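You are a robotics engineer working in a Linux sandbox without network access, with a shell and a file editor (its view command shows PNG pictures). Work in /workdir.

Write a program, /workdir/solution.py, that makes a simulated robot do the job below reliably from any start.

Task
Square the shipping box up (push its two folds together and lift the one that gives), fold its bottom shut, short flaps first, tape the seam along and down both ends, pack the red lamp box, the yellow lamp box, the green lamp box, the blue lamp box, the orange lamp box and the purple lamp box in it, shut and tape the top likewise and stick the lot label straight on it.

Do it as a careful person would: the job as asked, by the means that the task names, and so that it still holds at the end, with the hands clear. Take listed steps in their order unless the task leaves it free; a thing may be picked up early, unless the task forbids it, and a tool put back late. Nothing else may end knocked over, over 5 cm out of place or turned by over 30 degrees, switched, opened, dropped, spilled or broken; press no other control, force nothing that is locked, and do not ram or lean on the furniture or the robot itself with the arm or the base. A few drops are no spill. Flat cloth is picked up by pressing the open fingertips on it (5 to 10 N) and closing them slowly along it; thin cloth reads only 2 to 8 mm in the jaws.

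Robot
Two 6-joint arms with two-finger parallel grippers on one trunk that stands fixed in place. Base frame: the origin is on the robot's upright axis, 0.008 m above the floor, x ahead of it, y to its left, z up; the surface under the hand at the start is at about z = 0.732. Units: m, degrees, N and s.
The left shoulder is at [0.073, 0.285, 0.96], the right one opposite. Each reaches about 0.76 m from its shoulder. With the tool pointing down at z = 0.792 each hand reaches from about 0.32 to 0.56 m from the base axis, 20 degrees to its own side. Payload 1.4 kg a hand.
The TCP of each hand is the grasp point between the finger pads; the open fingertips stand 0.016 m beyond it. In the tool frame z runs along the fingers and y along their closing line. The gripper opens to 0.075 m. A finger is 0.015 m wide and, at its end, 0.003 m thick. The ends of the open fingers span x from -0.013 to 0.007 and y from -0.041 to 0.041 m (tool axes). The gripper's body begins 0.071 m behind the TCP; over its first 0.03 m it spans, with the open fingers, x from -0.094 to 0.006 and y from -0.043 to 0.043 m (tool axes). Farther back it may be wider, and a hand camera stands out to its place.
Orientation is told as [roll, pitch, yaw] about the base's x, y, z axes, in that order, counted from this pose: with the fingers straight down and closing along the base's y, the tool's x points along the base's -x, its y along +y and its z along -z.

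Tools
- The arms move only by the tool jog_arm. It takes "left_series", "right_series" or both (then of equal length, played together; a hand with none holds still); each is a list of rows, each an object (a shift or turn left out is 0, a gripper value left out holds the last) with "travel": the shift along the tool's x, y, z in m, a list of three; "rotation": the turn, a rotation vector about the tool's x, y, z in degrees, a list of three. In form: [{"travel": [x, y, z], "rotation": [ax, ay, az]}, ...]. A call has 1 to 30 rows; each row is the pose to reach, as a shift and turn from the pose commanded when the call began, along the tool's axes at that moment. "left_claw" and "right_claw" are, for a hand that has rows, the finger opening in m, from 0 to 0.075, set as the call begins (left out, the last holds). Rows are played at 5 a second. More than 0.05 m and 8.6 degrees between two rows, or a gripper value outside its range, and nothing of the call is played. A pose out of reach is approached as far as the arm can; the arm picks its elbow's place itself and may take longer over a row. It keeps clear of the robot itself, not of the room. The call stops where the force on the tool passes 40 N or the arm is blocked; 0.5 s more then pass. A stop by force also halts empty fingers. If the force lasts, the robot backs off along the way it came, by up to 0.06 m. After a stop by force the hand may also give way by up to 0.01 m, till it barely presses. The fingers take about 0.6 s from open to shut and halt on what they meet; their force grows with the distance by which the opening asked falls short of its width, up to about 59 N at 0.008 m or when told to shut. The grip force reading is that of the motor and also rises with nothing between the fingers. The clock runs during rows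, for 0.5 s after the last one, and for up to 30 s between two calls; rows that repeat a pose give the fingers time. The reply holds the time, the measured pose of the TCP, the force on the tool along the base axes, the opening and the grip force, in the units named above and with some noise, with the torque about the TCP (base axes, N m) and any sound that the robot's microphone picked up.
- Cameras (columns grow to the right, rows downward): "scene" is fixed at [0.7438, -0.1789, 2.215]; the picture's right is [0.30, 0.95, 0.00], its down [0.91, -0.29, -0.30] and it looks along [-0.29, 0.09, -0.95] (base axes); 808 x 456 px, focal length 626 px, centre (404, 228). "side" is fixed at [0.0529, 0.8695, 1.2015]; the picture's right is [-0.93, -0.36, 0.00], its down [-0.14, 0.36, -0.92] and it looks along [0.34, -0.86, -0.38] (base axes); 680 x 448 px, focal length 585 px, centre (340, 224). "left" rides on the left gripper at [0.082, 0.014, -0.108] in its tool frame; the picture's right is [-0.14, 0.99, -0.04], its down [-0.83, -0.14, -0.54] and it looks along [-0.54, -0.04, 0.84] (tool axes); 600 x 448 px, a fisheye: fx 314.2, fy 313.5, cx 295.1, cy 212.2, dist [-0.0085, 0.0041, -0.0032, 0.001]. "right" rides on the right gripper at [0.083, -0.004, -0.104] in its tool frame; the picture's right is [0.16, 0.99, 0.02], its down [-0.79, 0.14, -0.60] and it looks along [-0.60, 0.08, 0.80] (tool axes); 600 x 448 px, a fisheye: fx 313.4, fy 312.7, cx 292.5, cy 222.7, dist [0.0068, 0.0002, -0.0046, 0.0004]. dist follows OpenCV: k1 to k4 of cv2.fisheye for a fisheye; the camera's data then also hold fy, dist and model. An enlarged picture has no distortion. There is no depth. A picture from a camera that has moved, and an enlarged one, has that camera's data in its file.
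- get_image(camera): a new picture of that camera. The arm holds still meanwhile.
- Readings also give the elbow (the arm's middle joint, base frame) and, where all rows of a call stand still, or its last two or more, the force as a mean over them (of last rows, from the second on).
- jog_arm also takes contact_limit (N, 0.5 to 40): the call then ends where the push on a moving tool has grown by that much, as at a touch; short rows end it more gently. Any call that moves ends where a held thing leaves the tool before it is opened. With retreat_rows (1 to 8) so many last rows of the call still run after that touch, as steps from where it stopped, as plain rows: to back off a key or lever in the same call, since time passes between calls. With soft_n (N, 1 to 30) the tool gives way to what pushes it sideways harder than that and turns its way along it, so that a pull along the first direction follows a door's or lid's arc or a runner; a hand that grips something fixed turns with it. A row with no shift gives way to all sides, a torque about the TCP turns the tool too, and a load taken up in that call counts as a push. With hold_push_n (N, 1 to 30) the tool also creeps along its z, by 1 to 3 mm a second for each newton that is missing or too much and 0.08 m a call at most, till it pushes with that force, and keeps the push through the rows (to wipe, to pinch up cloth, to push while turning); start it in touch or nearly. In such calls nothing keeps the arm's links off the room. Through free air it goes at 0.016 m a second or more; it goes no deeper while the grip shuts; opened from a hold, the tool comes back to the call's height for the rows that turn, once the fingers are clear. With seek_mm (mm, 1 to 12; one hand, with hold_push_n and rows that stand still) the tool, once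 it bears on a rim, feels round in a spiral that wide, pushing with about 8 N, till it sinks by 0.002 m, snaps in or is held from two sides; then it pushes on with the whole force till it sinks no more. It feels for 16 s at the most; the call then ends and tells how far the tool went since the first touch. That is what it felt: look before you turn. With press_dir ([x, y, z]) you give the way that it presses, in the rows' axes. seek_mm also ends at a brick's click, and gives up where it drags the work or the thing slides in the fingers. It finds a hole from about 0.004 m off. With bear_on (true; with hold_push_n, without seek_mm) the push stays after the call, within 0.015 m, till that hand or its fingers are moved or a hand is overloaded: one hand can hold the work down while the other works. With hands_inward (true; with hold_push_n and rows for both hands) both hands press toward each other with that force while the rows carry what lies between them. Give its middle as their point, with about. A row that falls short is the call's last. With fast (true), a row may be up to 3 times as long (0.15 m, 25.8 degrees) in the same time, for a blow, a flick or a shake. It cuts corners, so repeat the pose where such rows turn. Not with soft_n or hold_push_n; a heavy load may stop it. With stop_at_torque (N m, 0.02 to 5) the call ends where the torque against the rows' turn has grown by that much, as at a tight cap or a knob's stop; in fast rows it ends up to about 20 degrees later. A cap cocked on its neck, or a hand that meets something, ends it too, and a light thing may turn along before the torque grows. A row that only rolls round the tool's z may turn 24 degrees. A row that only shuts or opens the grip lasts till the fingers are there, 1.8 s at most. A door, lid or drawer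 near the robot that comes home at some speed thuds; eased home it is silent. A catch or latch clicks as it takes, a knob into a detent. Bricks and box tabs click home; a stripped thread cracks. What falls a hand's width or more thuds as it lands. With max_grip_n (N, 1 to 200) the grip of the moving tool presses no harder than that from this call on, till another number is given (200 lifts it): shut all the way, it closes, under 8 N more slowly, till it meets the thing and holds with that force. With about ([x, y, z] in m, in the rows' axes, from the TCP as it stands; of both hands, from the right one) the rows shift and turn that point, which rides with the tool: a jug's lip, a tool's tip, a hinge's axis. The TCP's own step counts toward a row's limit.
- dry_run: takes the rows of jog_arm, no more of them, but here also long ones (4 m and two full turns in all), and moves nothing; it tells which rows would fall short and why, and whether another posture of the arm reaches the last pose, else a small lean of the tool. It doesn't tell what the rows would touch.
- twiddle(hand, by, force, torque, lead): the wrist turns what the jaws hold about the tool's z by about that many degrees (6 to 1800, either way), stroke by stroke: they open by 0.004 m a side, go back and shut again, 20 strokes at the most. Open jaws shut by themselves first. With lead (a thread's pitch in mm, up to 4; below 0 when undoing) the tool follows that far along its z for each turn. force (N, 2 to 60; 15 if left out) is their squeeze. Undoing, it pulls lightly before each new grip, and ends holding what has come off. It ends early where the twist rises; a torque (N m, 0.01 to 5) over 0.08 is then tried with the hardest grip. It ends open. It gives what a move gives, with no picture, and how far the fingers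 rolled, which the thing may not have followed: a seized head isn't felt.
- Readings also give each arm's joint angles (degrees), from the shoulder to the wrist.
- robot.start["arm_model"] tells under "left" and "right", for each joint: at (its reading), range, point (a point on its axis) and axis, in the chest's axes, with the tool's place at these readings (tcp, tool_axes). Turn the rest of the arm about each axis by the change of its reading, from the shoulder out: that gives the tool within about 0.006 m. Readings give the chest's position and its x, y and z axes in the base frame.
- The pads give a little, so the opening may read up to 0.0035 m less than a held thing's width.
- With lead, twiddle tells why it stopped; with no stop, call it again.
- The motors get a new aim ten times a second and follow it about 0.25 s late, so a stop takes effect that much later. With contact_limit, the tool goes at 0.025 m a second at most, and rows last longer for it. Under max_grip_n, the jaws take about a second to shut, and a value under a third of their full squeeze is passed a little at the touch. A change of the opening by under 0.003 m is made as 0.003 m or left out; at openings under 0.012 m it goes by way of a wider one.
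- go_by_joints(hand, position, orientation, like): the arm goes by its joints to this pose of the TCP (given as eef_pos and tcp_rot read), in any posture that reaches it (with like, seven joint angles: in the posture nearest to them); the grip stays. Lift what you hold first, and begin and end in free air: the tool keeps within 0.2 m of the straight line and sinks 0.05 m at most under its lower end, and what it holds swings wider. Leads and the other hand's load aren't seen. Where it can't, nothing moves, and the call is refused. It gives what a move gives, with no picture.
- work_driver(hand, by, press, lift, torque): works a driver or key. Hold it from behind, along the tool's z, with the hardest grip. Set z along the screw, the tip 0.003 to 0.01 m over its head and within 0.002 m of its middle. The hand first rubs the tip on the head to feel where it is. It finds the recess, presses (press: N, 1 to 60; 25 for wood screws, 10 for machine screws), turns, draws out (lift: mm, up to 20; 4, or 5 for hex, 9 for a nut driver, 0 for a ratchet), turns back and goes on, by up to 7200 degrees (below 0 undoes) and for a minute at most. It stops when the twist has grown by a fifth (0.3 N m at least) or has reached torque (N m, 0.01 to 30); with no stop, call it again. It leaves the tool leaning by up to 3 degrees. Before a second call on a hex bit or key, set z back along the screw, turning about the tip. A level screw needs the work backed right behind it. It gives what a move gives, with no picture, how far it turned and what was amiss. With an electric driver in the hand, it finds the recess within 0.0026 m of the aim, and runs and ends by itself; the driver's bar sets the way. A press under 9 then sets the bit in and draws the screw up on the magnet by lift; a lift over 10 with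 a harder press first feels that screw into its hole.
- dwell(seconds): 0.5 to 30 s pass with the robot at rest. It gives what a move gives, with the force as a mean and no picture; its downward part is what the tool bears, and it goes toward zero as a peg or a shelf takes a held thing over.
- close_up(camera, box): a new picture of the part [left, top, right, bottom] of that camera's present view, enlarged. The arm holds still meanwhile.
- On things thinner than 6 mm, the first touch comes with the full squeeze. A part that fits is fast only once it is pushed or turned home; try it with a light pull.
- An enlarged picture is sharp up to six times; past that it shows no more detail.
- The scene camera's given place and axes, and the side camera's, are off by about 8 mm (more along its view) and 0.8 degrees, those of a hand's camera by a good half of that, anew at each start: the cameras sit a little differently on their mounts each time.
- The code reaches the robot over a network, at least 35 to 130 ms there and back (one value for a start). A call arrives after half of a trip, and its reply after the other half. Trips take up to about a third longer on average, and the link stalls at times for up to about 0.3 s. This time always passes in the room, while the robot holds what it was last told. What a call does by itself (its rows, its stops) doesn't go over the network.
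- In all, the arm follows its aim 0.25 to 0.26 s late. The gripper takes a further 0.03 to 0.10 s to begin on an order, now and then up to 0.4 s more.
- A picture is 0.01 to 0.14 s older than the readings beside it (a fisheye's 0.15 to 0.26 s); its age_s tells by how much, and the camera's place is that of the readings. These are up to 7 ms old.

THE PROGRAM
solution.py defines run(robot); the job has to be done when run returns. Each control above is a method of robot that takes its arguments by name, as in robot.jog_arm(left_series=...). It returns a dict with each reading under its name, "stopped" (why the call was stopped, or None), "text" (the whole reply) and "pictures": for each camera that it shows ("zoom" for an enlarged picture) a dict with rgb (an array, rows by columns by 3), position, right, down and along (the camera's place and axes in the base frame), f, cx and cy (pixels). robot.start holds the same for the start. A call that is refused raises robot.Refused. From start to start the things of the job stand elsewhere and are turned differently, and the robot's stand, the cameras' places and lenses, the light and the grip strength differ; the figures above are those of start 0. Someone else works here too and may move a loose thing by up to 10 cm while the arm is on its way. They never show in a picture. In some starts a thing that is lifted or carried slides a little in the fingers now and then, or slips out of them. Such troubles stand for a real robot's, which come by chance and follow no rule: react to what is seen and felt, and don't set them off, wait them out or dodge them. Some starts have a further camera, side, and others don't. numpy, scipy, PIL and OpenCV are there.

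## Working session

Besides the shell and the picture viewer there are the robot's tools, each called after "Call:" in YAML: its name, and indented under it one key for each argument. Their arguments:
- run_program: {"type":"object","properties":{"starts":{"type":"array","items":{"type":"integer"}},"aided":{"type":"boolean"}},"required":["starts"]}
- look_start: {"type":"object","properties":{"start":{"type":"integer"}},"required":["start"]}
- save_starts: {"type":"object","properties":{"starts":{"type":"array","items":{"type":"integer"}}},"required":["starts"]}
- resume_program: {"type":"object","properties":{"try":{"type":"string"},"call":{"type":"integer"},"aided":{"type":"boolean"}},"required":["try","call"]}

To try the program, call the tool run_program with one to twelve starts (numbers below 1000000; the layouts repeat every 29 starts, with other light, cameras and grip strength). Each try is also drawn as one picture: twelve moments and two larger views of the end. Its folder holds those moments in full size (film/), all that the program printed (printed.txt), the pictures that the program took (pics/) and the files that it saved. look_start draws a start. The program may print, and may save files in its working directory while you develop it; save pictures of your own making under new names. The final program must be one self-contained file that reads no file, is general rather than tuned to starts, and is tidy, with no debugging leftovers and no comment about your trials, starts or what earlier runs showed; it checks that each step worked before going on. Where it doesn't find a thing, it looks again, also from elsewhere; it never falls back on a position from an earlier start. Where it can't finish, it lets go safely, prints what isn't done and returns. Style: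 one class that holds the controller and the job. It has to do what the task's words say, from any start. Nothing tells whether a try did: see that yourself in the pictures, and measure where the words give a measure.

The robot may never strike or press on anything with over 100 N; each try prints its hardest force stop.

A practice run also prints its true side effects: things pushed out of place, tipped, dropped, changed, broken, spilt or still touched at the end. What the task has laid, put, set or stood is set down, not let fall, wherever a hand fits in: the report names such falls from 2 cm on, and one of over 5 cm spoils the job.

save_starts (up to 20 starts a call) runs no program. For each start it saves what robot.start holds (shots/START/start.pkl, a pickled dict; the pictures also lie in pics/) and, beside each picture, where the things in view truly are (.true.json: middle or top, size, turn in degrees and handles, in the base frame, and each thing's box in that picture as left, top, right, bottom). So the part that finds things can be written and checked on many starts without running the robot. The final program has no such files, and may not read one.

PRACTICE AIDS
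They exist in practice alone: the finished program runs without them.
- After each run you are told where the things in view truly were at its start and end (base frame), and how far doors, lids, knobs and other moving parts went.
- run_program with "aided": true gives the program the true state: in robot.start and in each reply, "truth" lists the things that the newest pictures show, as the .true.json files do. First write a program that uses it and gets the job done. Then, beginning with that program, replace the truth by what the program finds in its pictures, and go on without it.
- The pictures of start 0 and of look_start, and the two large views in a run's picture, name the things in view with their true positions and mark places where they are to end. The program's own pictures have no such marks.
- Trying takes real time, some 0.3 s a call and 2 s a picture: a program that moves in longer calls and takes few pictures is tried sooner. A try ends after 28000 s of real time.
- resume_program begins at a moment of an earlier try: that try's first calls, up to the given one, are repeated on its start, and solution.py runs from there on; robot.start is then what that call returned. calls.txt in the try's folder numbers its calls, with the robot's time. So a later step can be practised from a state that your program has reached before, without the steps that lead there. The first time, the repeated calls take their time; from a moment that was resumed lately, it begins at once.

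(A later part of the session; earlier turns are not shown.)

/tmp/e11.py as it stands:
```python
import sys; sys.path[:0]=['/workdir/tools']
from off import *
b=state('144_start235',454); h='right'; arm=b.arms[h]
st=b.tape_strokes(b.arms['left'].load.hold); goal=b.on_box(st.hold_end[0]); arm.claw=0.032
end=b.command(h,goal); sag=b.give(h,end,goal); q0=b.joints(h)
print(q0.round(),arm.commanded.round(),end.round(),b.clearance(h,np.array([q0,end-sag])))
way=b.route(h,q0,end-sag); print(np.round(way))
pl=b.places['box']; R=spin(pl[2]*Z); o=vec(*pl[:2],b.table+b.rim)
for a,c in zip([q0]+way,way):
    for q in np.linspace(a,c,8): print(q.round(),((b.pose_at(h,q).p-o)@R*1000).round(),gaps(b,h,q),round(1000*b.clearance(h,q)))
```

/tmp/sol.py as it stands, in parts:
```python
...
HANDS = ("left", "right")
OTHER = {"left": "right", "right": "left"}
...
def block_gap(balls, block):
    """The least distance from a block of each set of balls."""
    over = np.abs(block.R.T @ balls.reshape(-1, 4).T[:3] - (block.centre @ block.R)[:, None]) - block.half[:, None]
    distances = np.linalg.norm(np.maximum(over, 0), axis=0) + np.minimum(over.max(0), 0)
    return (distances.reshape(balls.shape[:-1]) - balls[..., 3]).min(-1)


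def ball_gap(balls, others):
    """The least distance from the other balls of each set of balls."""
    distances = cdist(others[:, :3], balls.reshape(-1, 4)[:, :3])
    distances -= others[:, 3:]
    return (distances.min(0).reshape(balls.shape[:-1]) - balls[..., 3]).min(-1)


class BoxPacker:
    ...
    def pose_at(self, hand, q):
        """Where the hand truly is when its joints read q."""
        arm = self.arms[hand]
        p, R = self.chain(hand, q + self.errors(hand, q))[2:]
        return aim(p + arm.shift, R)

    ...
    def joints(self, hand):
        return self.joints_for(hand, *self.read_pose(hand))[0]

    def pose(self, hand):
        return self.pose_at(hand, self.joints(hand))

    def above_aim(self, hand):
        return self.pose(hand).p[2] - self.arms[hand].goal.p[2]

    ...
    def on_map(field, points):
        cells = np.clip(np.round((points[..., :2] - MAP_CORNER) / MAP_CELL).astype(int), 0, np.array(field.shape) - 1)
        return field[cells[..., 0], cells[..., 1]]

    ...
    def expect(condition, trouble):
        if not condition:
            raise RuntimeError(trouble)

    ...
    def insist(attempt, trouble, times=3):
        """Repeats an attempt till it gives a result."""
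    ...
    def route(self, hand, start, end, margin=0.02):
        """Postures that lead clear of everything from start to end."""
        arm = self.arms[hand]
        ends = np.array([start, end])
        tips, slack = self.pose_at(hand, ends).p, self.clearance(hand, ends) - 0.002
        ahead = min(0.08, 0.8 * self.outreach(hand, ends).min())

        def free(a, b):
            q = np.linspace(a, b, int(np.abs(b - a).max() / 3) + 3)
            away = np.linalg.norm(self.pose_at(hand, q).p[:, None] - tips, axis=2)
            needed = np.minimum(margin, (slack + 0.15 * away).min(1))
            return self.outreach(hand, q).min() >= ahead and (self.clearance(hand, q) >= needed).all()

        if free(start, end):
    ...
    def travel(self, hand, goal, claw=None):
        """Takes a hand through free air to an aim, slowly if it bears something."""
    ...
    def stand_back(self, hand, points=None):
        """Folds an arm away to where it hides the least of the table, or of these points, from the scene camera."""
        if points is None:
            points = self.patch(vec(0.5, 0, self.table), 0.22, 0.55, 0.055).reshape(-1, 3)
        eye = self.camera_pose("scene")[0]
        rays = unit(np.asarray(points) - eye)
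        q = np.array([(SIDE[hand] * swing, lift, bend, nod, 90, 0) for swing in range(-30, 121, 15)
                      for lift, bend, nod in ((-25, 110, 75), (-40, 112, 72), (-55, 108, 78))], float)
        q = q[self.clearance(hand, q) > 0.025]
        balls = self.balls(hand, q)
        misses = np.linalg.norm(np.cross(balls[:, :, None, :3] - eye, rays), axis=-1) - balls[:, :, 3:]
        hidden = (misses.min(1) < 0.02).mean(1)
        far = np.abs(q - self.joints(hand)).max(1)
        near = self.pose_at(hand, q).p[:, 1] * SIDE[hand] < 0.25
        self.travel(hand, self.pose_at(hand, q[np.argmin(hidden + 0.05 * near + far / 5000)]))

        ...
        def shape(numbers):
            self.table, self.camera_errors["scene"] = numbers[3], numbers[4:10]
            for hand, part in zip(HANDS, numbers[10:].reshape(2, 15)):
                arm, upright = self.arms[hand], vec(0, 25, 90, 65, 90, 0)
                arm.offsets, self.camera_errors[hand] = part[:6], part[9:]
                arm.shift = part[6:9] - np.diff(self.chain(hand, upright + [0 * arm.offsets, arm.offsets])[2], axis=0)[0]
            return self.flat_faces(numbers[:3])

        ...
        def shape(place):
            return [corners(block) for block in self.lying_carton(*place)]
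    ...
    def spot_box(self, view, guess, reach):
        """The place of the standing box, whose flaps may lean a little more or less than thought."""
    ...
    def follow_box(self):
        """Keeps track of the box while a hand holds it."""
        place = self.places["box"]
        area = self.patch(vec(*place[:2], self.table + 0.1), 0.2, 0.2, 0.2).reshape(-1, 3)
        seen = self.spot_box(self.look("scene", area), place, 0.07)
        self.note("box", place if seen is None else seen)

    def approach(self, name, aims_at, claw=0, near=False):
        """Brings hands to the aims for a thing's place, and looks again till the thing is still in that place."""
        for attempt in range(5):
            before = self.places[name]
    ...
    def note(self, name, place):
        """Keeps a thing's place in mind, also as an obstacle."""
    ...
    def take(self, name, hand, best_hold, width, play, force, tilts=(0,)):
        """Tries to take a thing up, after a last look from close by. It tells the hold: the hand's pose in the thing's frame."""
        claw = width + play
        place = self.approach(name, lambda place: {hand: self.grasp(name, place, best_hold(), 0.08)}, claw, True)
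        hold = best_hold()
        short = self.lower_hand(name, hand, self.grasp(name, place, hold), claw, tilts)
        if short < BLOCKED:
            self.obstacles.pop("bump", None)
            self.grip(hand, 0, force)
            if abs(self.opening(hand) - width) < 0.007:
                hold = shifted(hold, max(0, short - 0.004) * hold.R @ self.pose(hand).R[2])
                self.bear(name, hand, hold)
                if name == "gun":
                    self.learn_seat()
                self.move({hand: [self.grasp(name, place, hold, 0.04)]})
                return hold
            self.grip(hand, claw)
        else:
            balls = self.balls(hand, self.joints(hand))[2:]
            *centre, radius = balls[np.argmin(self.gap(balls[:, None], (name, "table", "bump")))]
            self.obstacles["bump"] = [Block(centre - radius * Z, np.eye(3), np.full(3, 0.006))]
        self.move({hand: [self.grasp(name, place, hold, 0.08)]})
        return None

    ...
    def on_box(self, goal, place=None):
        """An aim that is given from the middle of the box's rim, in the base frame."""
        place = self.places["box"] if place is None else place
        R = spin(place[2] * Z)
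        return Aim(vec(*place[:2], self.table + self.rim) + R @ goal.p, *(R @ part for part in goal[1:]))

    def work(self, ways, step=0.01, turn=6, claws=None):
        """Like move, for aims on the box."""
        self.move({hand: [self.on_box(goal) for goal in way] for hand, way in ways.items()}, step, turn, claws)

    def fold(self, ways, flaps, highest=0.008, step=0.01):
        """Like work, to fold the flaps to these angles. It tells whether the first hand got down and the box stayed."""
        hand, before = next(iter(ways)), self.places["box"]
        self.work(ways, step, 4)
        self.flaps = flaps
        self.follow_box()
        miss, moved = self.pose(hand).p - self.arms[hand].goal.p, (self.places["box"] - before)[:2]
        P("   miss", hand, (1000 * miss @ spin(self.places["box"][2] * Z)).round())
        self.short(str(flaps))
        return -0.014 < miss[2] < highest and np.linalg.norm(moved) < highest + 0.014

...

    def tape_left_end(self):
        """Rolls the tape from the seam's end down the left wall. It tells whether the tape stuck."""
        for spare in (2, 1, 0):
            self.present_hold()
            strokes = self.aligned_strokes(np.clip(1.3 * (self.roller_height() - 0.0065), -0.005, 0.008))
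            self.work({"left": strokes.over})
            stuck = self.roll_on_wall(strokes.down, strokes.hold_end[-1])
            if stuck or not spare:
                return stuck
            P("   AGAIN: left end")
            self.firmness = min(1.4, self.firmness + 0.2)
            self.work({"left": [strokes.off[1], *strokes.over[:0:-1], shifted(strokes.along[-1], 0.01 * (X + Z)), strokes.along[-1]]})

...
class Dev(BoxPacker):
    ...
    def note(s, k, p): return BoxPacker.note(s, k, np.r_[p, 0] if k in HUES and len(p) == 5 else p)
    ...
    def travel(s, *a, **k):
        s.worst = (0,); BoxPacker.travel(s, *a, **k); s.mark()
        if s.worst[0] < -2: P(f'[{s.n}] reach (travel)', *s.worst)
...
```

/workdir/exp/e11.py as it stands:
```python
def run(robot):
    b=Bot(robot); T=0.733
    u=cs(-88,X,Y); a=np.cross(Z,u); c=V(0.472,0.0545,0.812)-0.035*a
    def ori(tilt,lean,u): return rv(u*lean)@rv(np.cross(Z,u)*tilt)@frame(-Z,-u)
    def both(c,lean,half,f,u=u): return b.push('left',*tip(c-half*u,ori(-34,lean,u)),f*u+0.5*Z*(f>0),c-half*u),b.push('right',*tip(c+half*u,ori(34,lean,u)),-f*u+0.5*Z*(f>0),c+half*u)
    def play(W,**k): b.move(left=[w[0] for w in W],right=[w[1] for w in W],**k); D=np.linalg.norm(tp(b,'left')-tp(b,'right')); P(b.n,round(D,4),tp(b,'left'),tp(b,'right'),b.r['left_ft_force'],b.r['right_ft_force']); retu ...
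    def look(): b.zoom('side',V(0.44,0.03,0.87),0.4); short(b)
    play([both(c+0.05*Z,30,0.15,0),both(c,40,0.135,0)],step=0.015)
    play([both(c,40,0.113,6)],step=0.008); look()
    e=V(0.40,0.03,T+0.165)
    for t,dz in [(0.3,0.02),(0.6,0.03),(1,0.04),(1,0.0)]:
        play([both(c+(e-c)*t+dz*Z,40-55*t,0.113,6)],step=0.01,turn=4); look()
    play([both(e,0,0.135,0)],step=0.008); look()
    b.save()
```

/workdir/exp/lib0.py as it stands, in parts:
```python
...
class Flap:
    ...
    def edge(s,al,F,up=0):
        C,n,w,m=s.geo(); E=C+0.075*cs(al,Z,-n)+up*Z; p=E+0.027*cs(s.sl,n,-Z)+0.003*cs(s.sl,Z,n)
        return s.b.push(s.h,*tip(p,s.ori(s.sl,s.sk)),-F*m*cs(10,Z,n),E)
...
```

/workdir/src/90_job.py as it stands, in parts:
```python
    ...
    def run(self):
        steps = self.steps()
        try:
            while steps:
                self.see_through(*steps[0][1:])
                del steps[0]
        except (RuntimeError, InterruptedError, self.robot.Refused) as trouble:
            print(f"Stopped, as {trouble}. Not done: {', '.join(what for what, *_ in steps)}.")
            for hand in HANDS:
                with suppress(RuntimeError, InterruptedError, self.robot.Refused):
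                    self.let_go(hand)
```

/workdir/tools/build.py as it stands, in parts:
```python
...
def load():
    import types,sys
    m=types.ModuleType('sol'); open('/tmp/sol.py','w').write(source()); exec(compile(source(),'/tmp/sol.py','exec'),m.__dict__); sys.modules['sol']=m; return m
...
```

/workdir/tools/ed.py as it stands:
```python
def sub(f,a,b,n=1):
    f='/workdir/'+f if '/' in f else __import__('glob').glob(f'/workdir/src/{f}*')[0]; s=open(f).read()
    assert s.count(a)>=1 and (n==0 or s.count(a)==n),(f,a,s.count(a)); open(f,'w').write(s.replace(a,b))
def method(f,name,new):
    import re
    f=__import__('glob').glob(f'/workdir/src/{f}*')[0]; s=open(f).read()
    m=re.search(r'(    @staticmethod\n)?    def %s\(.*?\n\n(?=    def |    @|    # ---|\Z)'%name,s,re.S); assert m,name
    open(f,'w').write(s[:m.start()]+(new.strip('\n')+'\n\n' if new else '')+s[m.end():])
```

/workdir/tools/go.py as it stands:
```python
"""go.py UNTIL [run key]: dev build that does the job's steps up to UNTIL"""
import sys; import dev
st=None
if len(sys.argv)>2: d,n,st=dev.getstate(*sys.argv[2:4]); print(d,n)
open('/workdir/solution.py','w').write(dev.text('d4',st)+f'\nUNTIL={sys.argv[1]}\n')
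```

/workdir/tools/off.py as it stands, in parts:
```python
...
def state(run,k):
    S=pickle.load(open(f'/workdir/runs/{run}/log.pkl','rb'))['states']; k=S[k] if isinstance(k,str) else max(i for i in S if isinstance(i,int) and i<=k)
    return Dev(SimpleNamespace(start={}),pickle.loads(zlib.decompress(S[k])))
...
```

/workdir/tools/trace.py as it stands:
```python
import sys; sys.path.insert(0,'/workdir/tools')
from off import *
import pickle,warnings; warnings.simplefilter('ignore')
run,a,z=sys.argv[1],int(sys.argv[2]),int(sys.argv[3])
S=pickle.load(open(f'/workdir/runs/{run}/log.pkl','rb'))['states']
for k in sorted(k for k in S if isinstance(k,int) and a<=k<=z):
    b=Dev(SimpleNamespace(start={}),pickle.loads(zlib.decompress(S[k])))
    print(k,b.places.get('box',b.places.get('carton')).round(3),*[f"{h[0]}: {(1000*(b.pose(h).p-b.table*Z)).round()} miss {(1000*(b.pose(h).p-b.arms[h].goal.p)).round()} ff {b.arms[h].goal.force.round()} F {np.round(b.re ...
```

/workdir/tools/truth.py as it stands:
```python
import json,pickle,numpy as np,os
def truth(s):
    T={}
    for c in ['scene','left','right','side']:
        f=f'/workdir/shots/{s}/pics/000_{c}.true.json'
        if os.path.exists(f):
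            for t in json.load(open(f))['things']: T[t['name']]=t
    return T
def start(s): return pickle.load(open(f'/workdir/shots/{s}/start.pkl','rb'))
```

View /workdir/view/b.png

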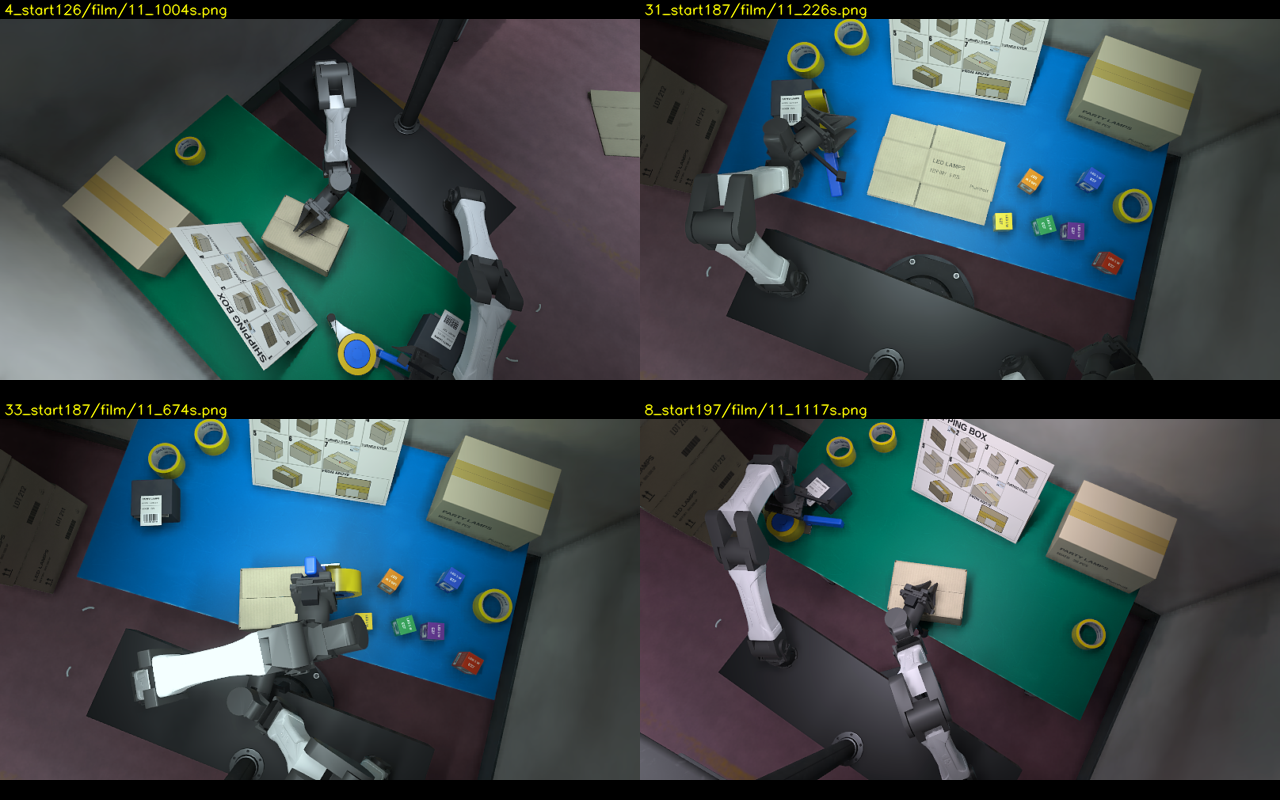

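```bash
cd /workdir; cat > /tmp/p4.py <<'EOF'
import sys,re,glob; sys.path.insert(0,'/workdir/tools')
from ed import *
method('10','clearance','''
    def clearances(self, hand, q, ignore=(), claw=None, touch=()):
        """How far postures keep from each obstacle, from the arm itself and from the space that the other arm needs.

        The fingers and what they hold may touch the obstacles named in touch.
        """
        balls = self.balls(hand, q, claw)
        apart = np.linalg.norm(balls[..., :8, None, :3] - balls[..., None, 18::2, :3], axis=-1)
        gaps = [*self.gaps(balls[..., 2:, :], (*ignore, *touch)),
                (apart - balls[..., :8, 3:] - balls[..., None, 18::2, 3]).min((-1, -2))]
        body = balls[..., balls.reshape(-1, *balls.shape[-2:])[0, :, 3] > 0.005, :]
        gaps += [block_gap(body, block) for name in touch for block in self.obstacles[name]]
        if "arm" not in ignore:
            gaps.append(ball_gap(balls, self.balls(OTHER[hand], self.arms[OTHER[hand]].commanded)) - 0.02)
        return np.array(gaps)

    def clearance(self, hand, q, *options):
        return self.clearances(hand, q, *options).min(0)
''')
method('10','gap','''
    def gaps(self, balls, ignore=()):
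        """How far sets of balls keep from each obstacle."""
        gaps = [block_gap(balls, block) for name, blocks in self.obstacles.items() if name not in ignore
                for block in blocks]
        for field, height in self.clutter:
            above = np.maximum(balls[..., 2] - self.table - height, 0)
            gaps.append((np.hypot(self.on_map(field, balls), above) - balls[..., 3]).min(-1))
        return gaps

    def gap(self, balls, ignore=()):
        return np.min(self.gaps(balls, ignore), 0)
''')
sub('20','''        tips, slack = self.pose_at(hand, ends).p, self.clearance(hand, ends) - 0.002
''','''        tips, gaps = self.pose_at(hand, ends).p, self.clearances(hand, ends)
        slack = np.maximum(gaps.min(0), np.minimum(gaps, 0.008))[:, None] - 0.002
''')
sub('20','(slack + 0.15 * away).min(1))','(slack + 0.15 * away).min(-1))')
sub('20','(self.clearance(hand, q) >= needed).all()','(self.clearances(hand, q) >= needed).all()')
sub('20','''        q = q[self.clearance(hand, q) > 0.025]
        balls = self.balls(hand, q)
''','''        gaps = self.clearance(hand, q)
        q = q[gaps >= min(0.025, gaps.max())]
        balls = self.balls(hand, q)
''')
sub('50','''self.joints(hand))[2:]
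''','''self.joints(hand))[15:]
''')
sub('50','(name, "table", "bump")','(name, "table", "robot", "bump")')
sub('40','''        seen = self.spot_box(self.look("scene", area), place, 0.07)
        self.note("box", place if seen is None else seen)
''','''        seen = self.spot_box(self.look("scene", area), place, 0.07)
        if seen is None:
            seen = self.spot_box(self.look("scene"), place, 0.16)
        self.expect(seen is not None, "the box isn't to be seen")
        self.note("box", seen)
''')
sub('65','''        self.follow_box()
        self.travel("right", self.on_box(strokes.hold_end[0]), 0.032)
        self.work({"right": strokes.hold_end})
''','''        self.insist(partial(self.hold_right_end, strokes), "the right hand gets no hold of the box")
''')
sub('65','''    def tape_left_end(self):''','''    def hold_right_end(self, strokes):
        """Sets the right fingers astride the box's right edge. It tells whether they rest on it."""
        self.follow_box()
        self.travel("right", self.on_box(strokes.hold_end[0]), 0.032)
        self.work({"right": strokes.hold_end})
        return self.above_aim("right") > -0.03

    def tape_left_end(self):''')
EOF
./py /tmp/p4.py; grep -n 'clearance(' src/*.py | cut -c1-170; grep -ho 'press \[.*\] \[.*\]' runs/14[34]*/out.txt | sed 's/.*\] \[//; s/\]//' | awk '{print $3}' | sort -n | uniq -c | tr '\n' ' '
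cat > /tmp/e12.py <<'EOF'
# re-plan every travel of some runs with the new route and compare
import sys,time,glob,re; sys.path[:0]=['/workdir/tools']
from off import *
for run in sys.argv[1:]:
    S=pickle.load(open(f'/workdir/runs/{run}/log.pkl','rb'))['states']; ks=sorted(k for k in S if isinstance(k,int)); prev=None; n=0
    for k in ks:
        b=Dev(SimpleNamespace(start={}),pickle.loads(zlib.decompress(S[k])))
        if prev is not None:
            for h in HANDS:
                if np.abs(b.joints(h)-prev.joints(h)).max()>25 and not b.arms[h].goal.force.any():
                    prev.arms[h].claw=b.arms[h].claw; ends=np.array([prev.joints(h),b.joints(h)])
                    g=prev.clearances(h,ends)
                    if g.min()<0.008 and np.linalg.norm(b.pose(h).p-prev.pose(h).p)>0.11:
                        t=time.time()
                        try: w=len(prev.route(h,*ends))
                        except RuntimeError: w='NONE'
                        t=time.time()-t; n+=1
                        if t>2 or w=='NONE': print(run,k,h,(g.min(0)*1000).round(),w,round(t,1),flush=True)
        prev=b
    print(run,n)
EOF
./py /tmp/e12.py 144_start228 144_start236 144_start237 144_start239 144_start232; ./py /tmp/e11.py | tail -20
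```

```text
src/10_kin.py:189:    def clearance(self, hand, q, *options):
src/10_kin.py:197:        gap = self.clearance(hand, np.array([self.posture(hand, goal)[0] for goal in aims]), ignore, claw, touch).min()
src/20_motion.py:150:            vias = vias[(self.clearance(hand, vias) > margin) & (self.outreach(hand, vias) > 0.09)]
src/20_motion.py:204:        gaps = self.clearance(hand, q)
src/38_calib.py:14:        good = (self.clearance(hand, q) > 0.035) & (self.outreach(hand, q) > 0.09)
      1 -108.       1 -105.       2 -100.       1 -99.       1 -87.       1 -54.       1 -53.       1 -50.       1 -12.       1 -11.       5 -10.       2 -9.       8 -8.      13 -7.       3 -6.       9 -5.       7 -4.      16 -3.       8 -2.       6 -1.       1 -0.       2 0.       1 1. 144_start228 9
144_start236 12
144_start237 257 left [-4. 33.] NONE 2.7
144_start237 7
144_start239 4
144_start232 4
[ 64.  23. 135. -36. 146.   7.] [  42. -100.    7.] {'box': 17, 'clutter': -5} -5
[ 63.  21. 136. -35. 143.   4.] [  46. -101.   13.] {'box': 21, 'clutter': 5} 5
[ 63.  18. 137. -33. 141.   1.] [  51. -102.   18.] {'box': 24, 'clutter': 16} 16
[ 62.  16. 138. -32. 138.  -2.] [  55. -103.   24.] {} 26
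[ 62.  16. 138. -32. 138.  -2.] [  55. -103.   24.] {} 26
[ 58.  18. 133. -29. 130.   5.] [ 41. -76.  21.] {'box': 12, 'clutter': 23} 12
[ 53.  20. 128. -27. 122.  13.] [ 30. -49.  21.] {'box': 16} 16
[ 49.  21. 123. -25. 114.  21.] [ 22. -23.  26.] {'box': 23} 23
[ 45.  23. 118. -23. 106.  29.] [17.  1. 34.] {} 29
[ 41.  25. 113. -20.  98.  37.] [16. 23. 47.] {} 35
[ 37.  27. 108. -18.  89.  44.] [20. 44. 63.] {} 43
[ 32.  29. 103. -16.  81.  52.] [27. 62. 82.] {} 49
[ 32.  29. 103. -16.  81.  52.] [27. 62. 82.] {} 49
[ 30.  30. 102. -11.  77.  48.] [43. 56. 66.] {} 54
[ 27.  31. 100.  -7.  72.  44.] [58. 49. 53.] {} 41
[25. 32. 99. -3. 68. 40.] [73. 40. 41.] {} 30
[22. 33. 98.  2. 63. 36.] [88. 31. 32.] {'box': 21} 21
[20. 34. 97.  6. 59. 31.] [102.  21.  26.] {'box': 16} 16
[17. 35. 95. 11. 54. 27.] [115.  10.  21.] {'box': 20} 20
[14. 36. 94. 15. 50. 23.] [128.  -0.  19.] {} 28
```

```bash
cd /workdir; ./py tools/trace.py 144_start237 252 259 | cut -c1-120; cat > /tmp/e13.py <<'EOF'
import sys; sys.path[:0]=['/workdir/tools']
from off import *
b=state('144_start237',256); c=state('144_start237',257); h='left'
names=[(n,i) for n,bl in b.obstacles.items() for i in range(len(bl))]+['low','tall','self','arm']
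for q in np.linspace(b.joints(h),c.joints(h),12):
    g=b.clearances(h,q); print(b.pose_at(h,q).p.round(3),{names[i]:round(g[i]*1000) for i in np.where(g<.02)[0]})
print(b.places['label'],b.places['box'])
EOF
./py /tmp/e13.py
```

```text
252 [  0.415   0.044 -85.206  93.265] l: [402. 195. 107.] miss [-1.  4.  2.] ff [ 0. -0.  0.] F [ 0. -0.  2.] r: [ 427. 
253 [  0.415   0.045 -85.221  93.342] l: [406. 163.  86.] miss [1. 1. 1.] ff [ 0. -0.  0.] F [ 3.  1. -1.] r: [425. -73.
254 [  0.415   0.045 -85.221  93.342] l: [404. 158.  87.] miss [-1. -3.  2.] ff [ 1. -7.  0.] F [-1.  7. -0.] r: [423. -
255 [  0.415   0.045 -85.221  93.342] l: [403.  90.  87.] miss [6. 1. 2.] ff [ 3. -6. -1.] F [-1.  7. -1.] r: [ 494. -11
256 [  0.415   0.045 -85.221  93.342] l: [384. 120. 105.] miss [ 3. -1.  0.] ff [ 0. -0.  0.] F [ 2. -1. -1.] r: [ 514. 
257 [  0.448  -0.016 -64.037  90.   ] l: [220. 380. 297.] miss [ 3. -1. -3.] ff [0. 0. 0.] F [ 1. -1. -1.] r: [ 515. -15
258 [  0.448  -0.016 -64.037  90.   ] l: [220. 381. 298.] miss [ 3. -0. -2.] ff [0. 0. 0.] F [1. 1. 0.] r: [ 157. -462. 
259 [  0.45   -0.014 -65.556  92.227] l: [220. 381. 298.] miss [ 3. -0. -2.] ff [0. 0. 0.] F [1. 1. 0.] r: [ 157. -462. 
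[0.384 0.12  0.851] {('box', 9): 9, ('box', 10): -4}
[0.396 0.148 0.868] {('box', 9): 12, ('box', 10): -3}
[0.402 0.178 0.886] {('box', 10): 16}
[0.402 0.209 0.905] {}
[0.397 0.239 0.924] {}
[0.386 0.269 0.943] {}
[0.37  0.296 0.962] {}
[0.348 0.321 0.981] {}
[0.322 0.343 0.998] {}
[0.291 0.36  1.015] {}
[0.257 0.372 1.03 ] {}
[0.22  0.38  1.043] {}
[   0.5021    0.4004 -122.8296    0.0751] [  0.4147   0.0446 -85.2207  93.3421]
```

```bash
cd /workdir; cat > /tmp/p5.py <<'EOF'
import sys,re,glob; sys.path.insert(0,'/workdir/tools')
from ed import *
sub('90','except (RuntimeError, InterruptedError, self.robot.Refused) as trouble:','except Exception as trouble:')
sub('90','with suppress(RuntimeError, InterruptedError, self.robot.Refused):','with suppress(Exception):')
EOF
./py /tmp/p5.py; cd tools; ../py go.py 19
```

```text
(no output)
```

Call:
run_program:
  starts: [231,235,240,241,242,243,244,245,246,247,248,249]
  aided: true

```text
start 231: the program ran to its end; ended at 1246 s after 567 calls; force stops 0; side effects: none; picture: runs/145_start231/film.png
truly, at the start (base frame, m): red lamp box middle [0.352, -0.347, 0.774], turned -15.0 degrees; shipping box inside top [0.429, 0.048, 0.809], turned -80.0 degrees; yellow lamp box middle [0.314, -0.181, 0.774], turned -121.0 degrees; green lamp box middle [0.488, -0.255, 0.774], turned -57.0 degrees; blue lamp box middle [0.396, -0.416, 0.774], turned -96.0 degrees; orange lamp box middle [0.487, -0.495, 0.774], turned 102.0 degrees; purple lamp box middle [0.335, -0.487, 0.774], turned 58.0 degrees; lot label middle [0.405, 0.457, 0.805], turned -112.0 degrees; shipping box left bottom flap middle [0.383, 0.076, 0.738], turned to 0.0 degrees (shut 90.0, open 0.0); shipping box front bottom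 flap middle [0.385, 0.041, 0.732], turned to 0.0 degrees (shut 90.0, open 0.0); shipping box back bottom flap middle [0.411, -0.107, 0.741], turned to 0.0 degrees (shut 90.0, open 0.0); shipping box left wall middle [0.472, 0.091, 0.738], turned to 2.0 degrees (shut 90.0, open 0.0); blue tape gun middle [0.404, 0.244, 0.759], turned 6.0 degrees; shipping box back wall middle [0.504, -0.091, 0.741], turned to 178.0 degrees (shut 90.0, open 0.0); shipping box left top flap middle [0.56, 0.107, 0.738], turned to 0.0 degrees (shut 90.0, open 0.0); shipping box front top flap middle [0.57, 0.073, 0.732], turned to 0.0 degrees (shut 90.0, open 0.0)
truly, at the end (base frame, m): shipping box middle [0.493, 0.038, 0.788], turned -61.0 degrees; red lamp box middle [0.438, 0.076, 0.781], turned -154.0 degrees; shipping box inside top [0.426, 0.001, 0.738], turned -61.0 degrees; yellow lamp box middle [0.503, -0.039, 0.781], turned 27.0 degrees; green lamp box middle [0.472, 0.022, 0.777], turned -60.0 degrees; blue lamp box middle [0.379, 0.049, 0.781], turned 117.0 degrees; orange lamp box middle [0.449, -0.066, 0.781], turned -63.0 degrees; purple lamp box middle [0.413, -0.009, 0.777], turned 118.0 degrees; lot label middle [0.46, 0.018, 0.845], turned -151.0 degrees; shipping box back top flap middle [0.394, -0.021, 0.843], turned to 90.2 degrees (shut 90.0, open 0.0); shipping box back wall middle [0.361, -0.04, 0.788], turned to 91.5 degrees (shut 90.0, open 0.0); shipping box right top flap middle [0.462, -0.065, 0.839], turned to 89.9 degrees (shut 90.0, open 0.0); shipping box right wall middle [0.481, -0.098, 0.788], turned to 88.5 degrees (shut 90.0, open 0.0); label feeder middle [0.44, 0.443, 0.768], turned -112.0 degrees; shipping box front top flap middle [0.46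, 0.02, 0.843], turned to 90.2 degrees (shut 90.0, open 0.0); shipping box left top flap middle [0.392, 0.064, 0.839], turned to 89.9 degrees (shut 90.0, open 0.0)
truly, parts that move: shipping box left bottom flap turns from 90 (shut) to 0 (open) degrees: 0 at the start, 0 to 111.7 on the way, 89.7 at the end; shipping box front bottom flap turns from 90 (shut) to 0 (open) degrees: 0 at the start, -6.4 to 90.3 on the way, 90 at the end; shipping box back bottom flap turns from 90 (shut) to 0 (open) degrees: 0 at the start, -4.7 to 90.3 on the way, 90 at the end; shipping box left wall turns from 90 (shut) to 0 (open) degrees: 2 at the start, 2 to 135 on the way, 88.5 at the end; shipping box back wall turns from 90 (shut) to 0 (open) degrees: 178 at the start, 45 to 178 on the way, 91.5 at the end; shipping box left top flap turns from 90 (shut) to 0 (open) degrees: 0 at the start, 0 to 100 on the way, 89.9 at the end; shipping box front top flap turns from 90 (shut) to 0 (open) degrees: 0 at the start, -0.5 to 90.3 on the way, 90.2 at the end; shipping box back top flap turns from 90 (shut) to 0 (open) degrees: 0 at the start, -8 to 90.3 on the way, 90.2 at the end

start 235: the program ran to its end; ended at 1253 s after 580 calls; force stops 0; side effects: none; picture: runs/145_start235/film.png
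truly, at the start (base frame, m): shipping box middle [0.472, 0.069, 0.735], turned -88.0 degrees; red lamp box middle [0.316, -0.224, 0.777], turned 42.0 degrees; shipping box inside top [0.423, 0.068, 0.811], turned -88.0 degrees; yellow lamp box middle [0.383, -0.257, 0.777], turned -160.0 degrees; green lamp box middle [0.384, -0.418, 0.777], turned -133.0 degrees; blue lamp box middle [0.371, -0.509, 0.777], turned 38.0 degrees; orange lamp box middle [0.493, -0.281, 0.777], turned 177.0 degrees; purple lamp box middle [0.378, -0.332, 0.777], turned -2.0 degrees; lot label middle [0.499, 0.501, 0.808], turned -67.0 degrees; shipping box back bottom flap middle [0.383, -0.083, 0.744], turned to 0.0 degrees (shut 90.0, open 0.0); shipping box front bottom flap middle [0.379, 0.066, 0.735], turned to 0.0 degrees (shut 90.0, open 0.0); shipping box left bottom flap middle [0.382, 0.102, 0.741], turned to 0.0 degrees (shut 90.0, open 0.0); shipping box back wall middle [0.477, -0.081, 0.744], turned to 178.0 degrees (shut 90.0, open 0.0); shipping box left wall middle [0.471, 0.104, 0.741], turned to 2.0 degrees (shut 90.0, open 0.0); shipping box back top flap middle [0.57, -0.078, 0.744], turned to 0.0 degrees (shut 90.0, open 0.0); shipping box front top flap middle [0.566, 0.072, 0.735], turned to 0.0 degrees (shut 90.0, open 0.0)
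truly, at the end (base frame, m): shipping box middle [0.51, 0.1, 0.79], turned -69.0 degrees; red lamp box middle [0.464, 0.148, 0.784], turned 20.0 degrees; shipping box inside top [0.438, 0.073, 0.741], turned -69.0 degrees; yellow lamp box middle [0.511, 0.024, 0.784], turned 19.0 degrees; green lamp box middle [0.489, 0.082, 0.78], turned -69.0 degrees; orange lamp box middle [0.449, 0.004, 0.784], turned -161.0 degrees; purple lamp box middle [0.425, 0.067, 0.78], turned 19.0 degrees; lot label middle [0.476, 0.086, 0.848], turned -159.0 degrees; shipping box right top flap middle [0.464, 0.002, 0.842], turned to 89.8 degrees (shut 90.0, open 0.0); shipping box back top flap middle [0.403, 0.056, 0.846], turned to 90.1 degrees (shut 90.0, open 0.0); shipping box front top flap middle [0.474, 0.086, 0.846], turned to 90.2 degrees (shut 90.0, open 0.0); shipping box right wall middle [0.478, -0.033, 0.79], turned to 88.8 degrees (shut 90.0, open 0.0); shipping box left top flap middle [0.413, 0.141, 0.842], turned to 89.8 degrees (shut 90.0, open 0.0); shipping box back wall middle [0.367, 0.043, 0.79], turned to 91.2 degrees (shut 90.0, open 0.0); shipping box right bottom flap middle [0.464, 0.002, 0.738], turned to 89.7 degrees (shut 90.0, open 0.0); shipping box back bottom flap middle [0.403, 0.056, 0.735], turned to 90.0 degrees (shut 90.0, open 0.0)
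truly, parts that move: shipping box back bottom flap turns from 90 (shut) to 0 (open) degrees: 0 at the start, -4.4 to 90.3 on the way, 90 at the end; shipping box front bottom flap turns from 90 (shut) to 0 (open) degrees: 0 at the start, -4.1 to 90.3 on the way, 90 at the end; shipping box left bottom flap turns from 90 (shut) to 0 (open) degrees: 0 at the start, 0 to 112.2 on the way, 89.7 at the end; shipping box back wall turns from 90 (shut) to 0 (open) degrees: 178 at the start, 45 to 178 on the way, 91.2 at the end; shipping box left wall turns from 90 (shut) to 0 (open) degrees: 2 at the start, 2 to 135 on the way, 88.8 at the end; shipping box back top flap turns from 90 (shut) to 0 (open) degrees: 0 at the start, -6.8 to 90.3 on the way, 90.1 at the end; shipping box front top flap turns from 90 (shut) to 0 (open) degrees: 0 at the start, -0.5 to 90.3 on the way, 90.2 at the end; shipping box left top flap turns from 90 (shut) to 0 (open) degrees: 0 at the start, 0 to 99.8 on the way, 89.8 at the end

start 240: the program ran to its end; ended at 1127 s after 526 calls; force stops 0; side effects: none; picture: runs/145_start240/film.png
truly, at the start (base frame, m): shipping box middle [0.373, 0.03, 0.749], turned -80.0 degrees; red lamp box middle [0.353, -0.513, 0.789], turned -118.0 degrees; shipping box inside top [0.325, 0.021, 0.826], turned -80.0 degrees; yellow lamp box middle [0.393, -0.33, 0.789], turned 113.0 degrees; green lamp box middle [0.431, -0.46, 0.789], turned 86.0 degrees; blue lamp box middle [0.522, -0.24, 0.789], turned 10.0 degrees; orange lamp box middle [0.321, -0.31, 0.789], turned -175.0 degrees; purple lamp box middle [0.564, -0.349, 0.789], turned 174.0 degrees; lot label middle [0.443, 0.488, 0.822], turned -97.0 degrees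; shipping box left bottom flap middle [0.279, 0.049, 0.755], turned to 0.0 degrees (shut 90.0, open 0.0); shipping box front bottom flap middle [0.281, 0.014, 0.749], turned to 0.0 degrees (shut 90.0, open 0.0); shipping box left wall middle [0.368, 0.064, 0.755], turned to 2.0 degrees (shut 90.0, open 0.0); shipping box back bottom flap middle [0.306, -0.134, 0.758], turned to 0.0 degrees (shut 90.0, open 0.0); shipping box back wall middle [0.399, -0.118, 0.758], turned to 178.0 degrees (shut 90.0, open 0.0); shipping box left top flap middle [0.456, 0.08, 0.755], turned to 0.0 degrees (shut 90.0, open 0.0); shipping box front top flap middle [0.466, 0.046, 0.749], turned to 0.0 degrees (shut 90.0, open 0.0)
truly, at the end (base frame, m): shipping box middle [0.52, 0.079, 0.805], turned -71.0 degrees; red lamp box middle [0.472, 0.124, 0.796], turned -164.0 degrees; shipping box inside top [0.447, 0.054, 0.755], turned -71.0 degrees; yellow lamp box middle [0.515, 0.006, 0.796], turned -160.0 degrees; green lamp box middle [0.495, 0.07, 0.792], turned 112.0 degrees; blue lamp box middle [0.41, 0.111, 0.796], turned 16.0 degrees; purple lamp box middle [0.431, 0.056, 0.792], turned 108.0 degrees; lot label middle [0.485, 0.067, 0.862], turned -161.0 degrees; blue tape gun middle [0.451, 0.318, 0.776], turned -7.0 degrees; label feeder middle [0.481, 0.484, 0.785], turned -97.0 degrees; shipping box right top flap middle [0.472, -0.017, 0.856], turned to 89.8 degrees (shut 90.0, open 0.0); shipping box left wall middle [0.41, 0.159, 0.805], turned to 89.3 degrees (shut 90.0, open 0.0); shipping box left top flap middle [0.423, 0.123, 0.856], turned to 89.8 degrees (shut 90.0, open 0.0); shipping box back top flap middle [0.411, 0.039, 0.86], turned to 89.9 degrees (shut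 90.0, open 0.0); shipping box back wall middle [0.375, 0.027, 0.805], turned to 90.7 degrees (shut 90.0, open 0.0); shipping box right wall middle [0.484, -0.053, 0.805], turned to 89.3 degrees (shut 90.0, open 0.0)
truly, parts that move: shipping box left bottom flap turns from 90 (shut) to 0 (open) degrees: 0 at the start, 0 to 108.8 on the way, 89.7 at the end; shipping box front bottom flap turns from 90 (shut) to 0 (open) degrees: 0 at the start, -6.7 to 90.3 on the way, 90 at the end; shipping box left wall turns from 90 (shut) to 0 (open) degrees: 2 at the start, 2 to 135 on the way, 89.3 at the end; shipping box back bottom flap turns from 90 (shut) to 0 (open) degrees: 0 at the start, -15.6 to 90.3 on the way, 90 at the end; shipping box back wall turns from 90 (shut) to 0 (open) degrees: 178 at the start, 45 to 178 on the way, 90.7 at the end; shipping box left top flap turns from 90 (shut) to 0 (open) degrees: 0 at the start, 0 to 97 on the way, 89.8 at the end; shipping box front top flap turns from 90 (shut) to 0 (open) degrees: 0 at the start, -0.3 to 90.3 on the way, 90.1 at the end; shipping box back top flap turns from 90 (shut) to 0 (open) degrees: 0 at the start, -11.3 to 90.3 on the way, 89.9 at the end

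start 241: the program ran to its end; ended at 1099 s after 510 calls; force stops 0; side effects: none; picture: runs/145_start241/film.png
truly, at the start (base frame, m): shipping box middle [0.418, 0.145, 0.733], turned -81.0 degrees; red lamp box middle [0.509, -0.266, 0.775], turned 134.0 degrees; shipping box inside top [0.369, 0.137, 0.81], turned -81.0 degrees; yellow lamp box middle [0.475, -0.203, 0.775], turned -90.0 degrees; green lamp box middle [0.56, -0.38, 0.775], turned -119.0 degrees; blue lamp box middle [0.39, -0.312, 0.775], turned 142.0 degrees; orange lamp box middle [0.37, -0.236, 0.775], turned 73.0 degrees; purple lamp box middle [0.366, -0.42, 0.775], turned 151.0 degrees; lot label middle [0.544, 0.537, 0.806], turned -80.0 degrees; shipping box front bottom flap middle [0.325, 0.13, 0.733], turned to 0.0 degrees (shut 90.0, open 0.0); shipping box left bottom flap middle [0.323, 0.166, 0.74], turned to 0.0 degrees (shut 90.0, open 0.0); shipping box back bottom flap middle [0.348, -0.018, 0.742], turned to 0.0 degrees (shut 90.0, open 0.0); shipping box back wall middle [0.441, -0.003, 0.742], turned to 178.0 degrees (shut 90.0, open 0.0); shipping box left wall middle [0.412, 0.18, 0.74], turned to 2.0 degrees (shut 90.0, open 0.0); shipping box back top flap middle [0.534, 0.011, 0.742], turned to 0.0 degrees (shut 90.0, open 0.0); shipping box left top flap middle [0.501, 0.194, 0.74], turned to 0.0 degrees (shut 90.0, open 0.0)
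truly, at the end (base frame, m): shipping box middle [0.527, 0.084, 0.789], turned -67.0 degrees; red lamp box middle [0.471, 0.131, 0.782], turned 110.0 degrees; shipping box inside top [0.456, 0.054, 0.739], turned -67.0 degrees; yellow lamp box middle [0.527, 0.009, 0.782], turned 112.0 degrees; green lamp box middle [0.501, 0.073, 0.779], turned 113.0 degrees; blue lamp box middle [0.413, 0.111, 0.782], turned 111.0 degrees; orange lamp box middle [0.467, -0.015, 0.782], turned -159.0 degrees; purple lamp box middle [0.44, 0.045, 0.779], turned -158.0 degrees; lot label middle [0.491, 0.065, 0.846], turned -157.0 degrees; shipping box back top flap middle [0.421, 0.036, 0.844], turned to 90.2 degrees (shut 90.0, open 0.0); shipping box right top flap middle [0.484, -0.015, 0.841], turned to 89.9 degrees (shut 90.0, open 0.0); shipping box back wall middle [0.386, 0.022, 0.789], turned to 91.2 degrees (shut 90.0, open 0.0); shipping box right wall middle [0.5, -0.05, 0.789], turned to 88.8 degrees (shut 90.0, open 0.0); shipping box left top flap middle [0.428, 0.121, 0.841], turned to 89.9 degrees (shut 90.0, open 0.0); shipping box left wall middle [0.413, 0.156, 0.789], turned to 88.8 degrees (shut 90.0, open 0.0)
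truly, parts that move: shipping box front bottom flap turns from 90 (shut) to 0 (open) degrees: 0 at the start, -5.4 to 90.3 on the way, 90 at the end; shipping box left bottom flap turns from 90 (shut) to 0 (open) degrees: 0 at the start, 0 to 109.3 on the way, 89.7 at the end; shipping box back bottom flap turns from 90 (shut) to 0 (open) degrees: 0 at the start, -6.7 to 90.3 on the way, 90 at the end; shipping box back wall turns from 90 (shut) to 0 (open) degrees: 178 at the start, 45 to 178 on the way, 91.2 at the end; shipping box left wall turns from 90 (shut) to 0 (open) degrees: 2 at the start, 2 to 135 on the way, 88.8 at the end; shipping box back top flap turns from 90 (shut) to 0 (open) degrees: 0 at the start, -5.6 to 90.3 on the way, 90.2 at the end; shipping box left top flap turns from 90 (shut) to 0 (open) degrees: 0 at the start, 0 to 99.2 on the way, 89.9 at the end; shipping box front top flap turns from 90 (shut) to 0 (open) degrees: 0 at the start, -1.3 to 90.3 on the way, 90.2 at the end

start 242: the program ran to its end; ended at 1259 s after 578 calls; force stops 0; side effects: none; picture: runs/145_start242/film.png
truly, at the start (base frame, m): shipping box middle [0.419, 0.146, 0.734], turned -112.0 degrees; red lamp box middle [0.346, -0.217, 0.775], turned 84.0 degrees; shipping box inside top [0.373, 0.165, 0.811], turned -112.0 degrees; yellow lamp box middle [0.43, -0.211, 0.775], turned -143.0 degrees; green lamp box middle [0.424, -0.406, 0.775], turned -8.0 degrees; blue lamp box middle [0.454, -0.281, 0.775], turned -24.0 degrees; orange lamp box middle [0.378, -0.344, 0.775], turned 153.0 degrees; purple lamp box middle [0.572, -0.337, 0.775], turned 121.0 degrees; lot label middle [0.335, 0.534, 0.808], turned -76.0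 degrees; shipping box back bottom flap middle [0.275, 0.043, 0.743], turned to 0.0 degrees (shut 90.0, open 0.0); shipping box right bottom flap middle [0.265, 0.009, 0.737], turned to -0.0 degrees (shut 90.0, open 0.0); shipping box back wall middle [0.362, 0.008, 0.743], turned to 178.0 degrees (shut 90.0, open 0.0); shipping box right wall middle [0.348, -0.025, 0.737], turned to 2.0 degrees (shut 90.0, open 0.0); shipping box front bottom flap middle [0.332, 0.182, 0.734], turned to 0.0 degrees (shut 90.0, open 0.0); shipping box left bottom flap middle [0.349, 0.213, 0.741], turned to 0.0 degrees (shut 90.0, open 0.0); shipping box right top flap middle [0.432, -0.059, 0.737], turned to -0.0 degrees (shut 90.0, open 0.0)
truly, at the end (base frame, m): shipping box middle [0.519, 0.104, 0.79], turned -68.0 degrees; red lamp box middle [0.465, 0.15, 0.782], turned 20.0 degrees; shipping box inside top [0.448, 0.075, 0.74], turned -68.0 degrees; yellow lamp box middle [0.516, 0.028, 0.782], turned 110.0 degrees; green lamp box middle [0.491, 0.089, 0.778], turned 111.0 degrees; blue lamp box middle [0.405, 0.129, 0.782], turned -160.0 degrees; orange lamp box middle [0.457, 0.007, 0.782], turned -71.0 degrees; purple lamp box middle [0.429, 0.071, 0.778], turned 21.0 degrees; lot label middle [0.483, 0.093, 0.848], turned -158.0 degrees; blue tape gun middle [0.388, 0.368, 0.762], turned 13.0 degrees; label feeder middle [0.372, 0.544, 0.77], turned -76.0 degrees; shipping box left top flap middle [0.422, 0.142, 0.842], turned to 89.9 degrees (shut 90.0, open 0.0); shipping box left wall middle [0.407, 0.178, 0.79], turned to 88.8 degrees (shut 90.0, open 0.0); shipping box right top flap middle [0.475, 0.005, 0.842], turned to 89.9 degrees (shut 90.0, open 0.0);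 shipping box back top flap middle [0.413, 0.058, 0.846], turned to 90.2 degrees (shut 90.0, open 0.0); shipping box back wall middle [0.378, 0.044, 0.79], turned to 91.2 degrees (shut 90.0, open 0.0)
truly, parts that move: shipping box back bottom flap turns from 90 (shut) to 0 (open) degrees: 0 at the start, -10 to 90.3 on the way, 90 at the end; shipping box right bottom flap turns from 90 (shut) to 0 (open) degrees: -0 at the start, -0 to 108.2 on the way, 89.7 at the end; shipping box back wall turns from 90 (shut) to 0 (open) degrees: 178 at the start, 45 to 178 on the way, 91.2 at the end; shipping box right wall turns from 90 (shut) to 0 (open) degrees: 2 at the start, 2 to 135 on the way, 88.8 at the end; shipping box front bottom flap turns from 90 (shut) to 0 (open) degrees: 0 at the start, -5 to 90.3 on the way, 90 at the end; shipping box left bottom flap turns from 90 (shut) to 0 (open) degrees: 0 at the start, 0 to 110.2 on the way, 89.7 at the end; shipping box right top flap turns from 90 (shut) to 0 (open) degrees: -0 at the start, -0 to 97.2 on the way, 89.9 at the end; shipping box back top flap turns from 90 (shut) to 0 (open) degrees: 0 at the start, -7.5 to 90.3 on the way, 90.2 at the end

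start 243: the program ran to its end; ended at 1226 s after 577 calls; force stops 0; side effects: none; picture: runs/145_start243/film.png
truly, at the start (base frame, m): red lamp box middle [0.637, -0.26, 0.777], turned -153.0 degrees; shipping box inside top [0.477, 0.15, 0.813], turned -76.0 degrees; yellow lamp box middle [0.473, -0.367, 0.777], turned -10.0 degrees; green lamp box middle [0.449, -0.21, 0.777], turned 64.0 degrees; blue lamp box middle [0.513, -0.487, 0.777], turned -11.0 degrees; orange lamp box middle [0.625, -0.17, 0.777], turned -23.0 degrees; purple lamp box middle [0.511, -0.153, 0.777], turned 23.0 degrees; lot label middle [0.405, 0.54, 0.809], turned -106.0 degrees; shipping box left bottom flap middle [0.429, 0.175, 0.742], turned to 0.0 degrees (shut 90.0, open 0.0); shipping box front bottom flap middle [0.434, 0.14, 0.736], turned to 0.0 degrees (shut 90.0, open 0.0); shipping box back bottom flap middle [0.469, -0.006, 0.745], turned to 0.0 degrees (shut 90.0, open 0.0); shipping box right bottom flap middle [0.481, -0.039, 0.738], turned to -0.0 degrees (shut 90.0, open 0.0); shipping box left wall middle [0.517, 0.196, 0.742], turned to 2.0 degrees (shut 90.0, open 0.0); shipping box back wall middle [0.56, 0.017, 0.745], turned to 178.0 degrees (shut 90.0, open 0.0); shipping box left top flap middle [0.604, 0.218, 0.742], turned to 0.0 degrees (shut 90.0, open 0.0); shipping box front top flap middle [0.616, 0.184, 0.736], turned to 0.0 degrees (shut 90.0, open 0.0)
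truly, at the end (base frame, m): shipping box middle [0.538, 0.021, 0.791], turned -66.0 degrees; red lamp box middle [0.48, 0.063, 0.784], turned 113.0 degrees; shipping box inside top [0.468, -0.011, 0.742], turned -66.0 degrees; yellow lamp box middle [0.542, -0.056, 0.784], turned -154.0 degrees; green lamp box middle [0.514, 0.005, 0.78], turned -155.0 degrees; blue lamp box middle [0.425, 0.041, 0.784], turned -157.0 degrees; orange lamp box middle [0.485, -0.082, 0.784], turned -66.0 degrees; purple lamp box middle [0.453, -0.022, 0.78], turned 25.0 degrees; lot label middle [0.504, 0.001, 0.849], turned -156.0 degrees; shipping box back top flap middle [0.434, -0.03, 0.847], turned to 90.2 degrees (shut 90.0, open 0.0); shipping box back wall middle [0.399, -0.046, 0.792], turned to 91.6 degrees (shut 90.0, open 0.0); shipping box right top flap middle [0.498, -0.08, 0.843], turned to 89.9 degrees (shut 90.0, open 0.0); shipping box right wall middle [0.514, -0.115, 0.792], turned to 88.4 degrees (shut 90.0, open 0.0); label feeder middle [0.441, 0.529, 0.772], turned -106.0 degrees; shipping box front top flap middle [0.503, 0.005, 0.847], turned to 90.2 degrees (shut 90.0, open 0.0); shipping box left top flap middle [0.439, 0.055, 0.843], turned to 89.9 degrees (shut 90.0, open 0.0)
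truly, parts that move: shipping box left bottom flap turns from 90 (shut) to 0 (open) degrees: 0 at the start, 0 to 112.4 on the way, 89.7 at the end; shipping box front bottom flap turns from 90 (shut) to 0 (open) degrees: 0 at the start, -3.3 to 90.3 on the way, 90 at the end; shipping box back bottom flap turns from 90 (shut) to 0 (open) degrees: 0 at the start, -4.6 to 90.3 on the way, 90 at the end; shipping box right bottom flap turns from 90 (shut) to 0 (open) degrees: -0 at the start, -0 to 113.3 on the way, 89.7 at the end; shipping box left wall turns from 90 (shut) to 0 (open) degrees: 2 at the start, 2 to 135 on the way, 88.4 at the end; shipping box back wall turns from 90 (shut) to 0 (open) degrees: 178 at the start, 45 to 178 on the way, 91.6 at the end; shipping box left top flap turns from 90 (shut) to 0 (open) degrees: 0 at the start, 0 to 101.8 on the way, 89.9 at the end; shipping box front top flap turns from 90 (shut) to 0 (open) degrees: 0 at the start, -0.5 to 90.3 on the way, 90.2 at the end

start 244: the program ran to its end; ended at 1170 s after 535 calls; force stops 0; side effects: none; picture: runs/145_start244/film.png
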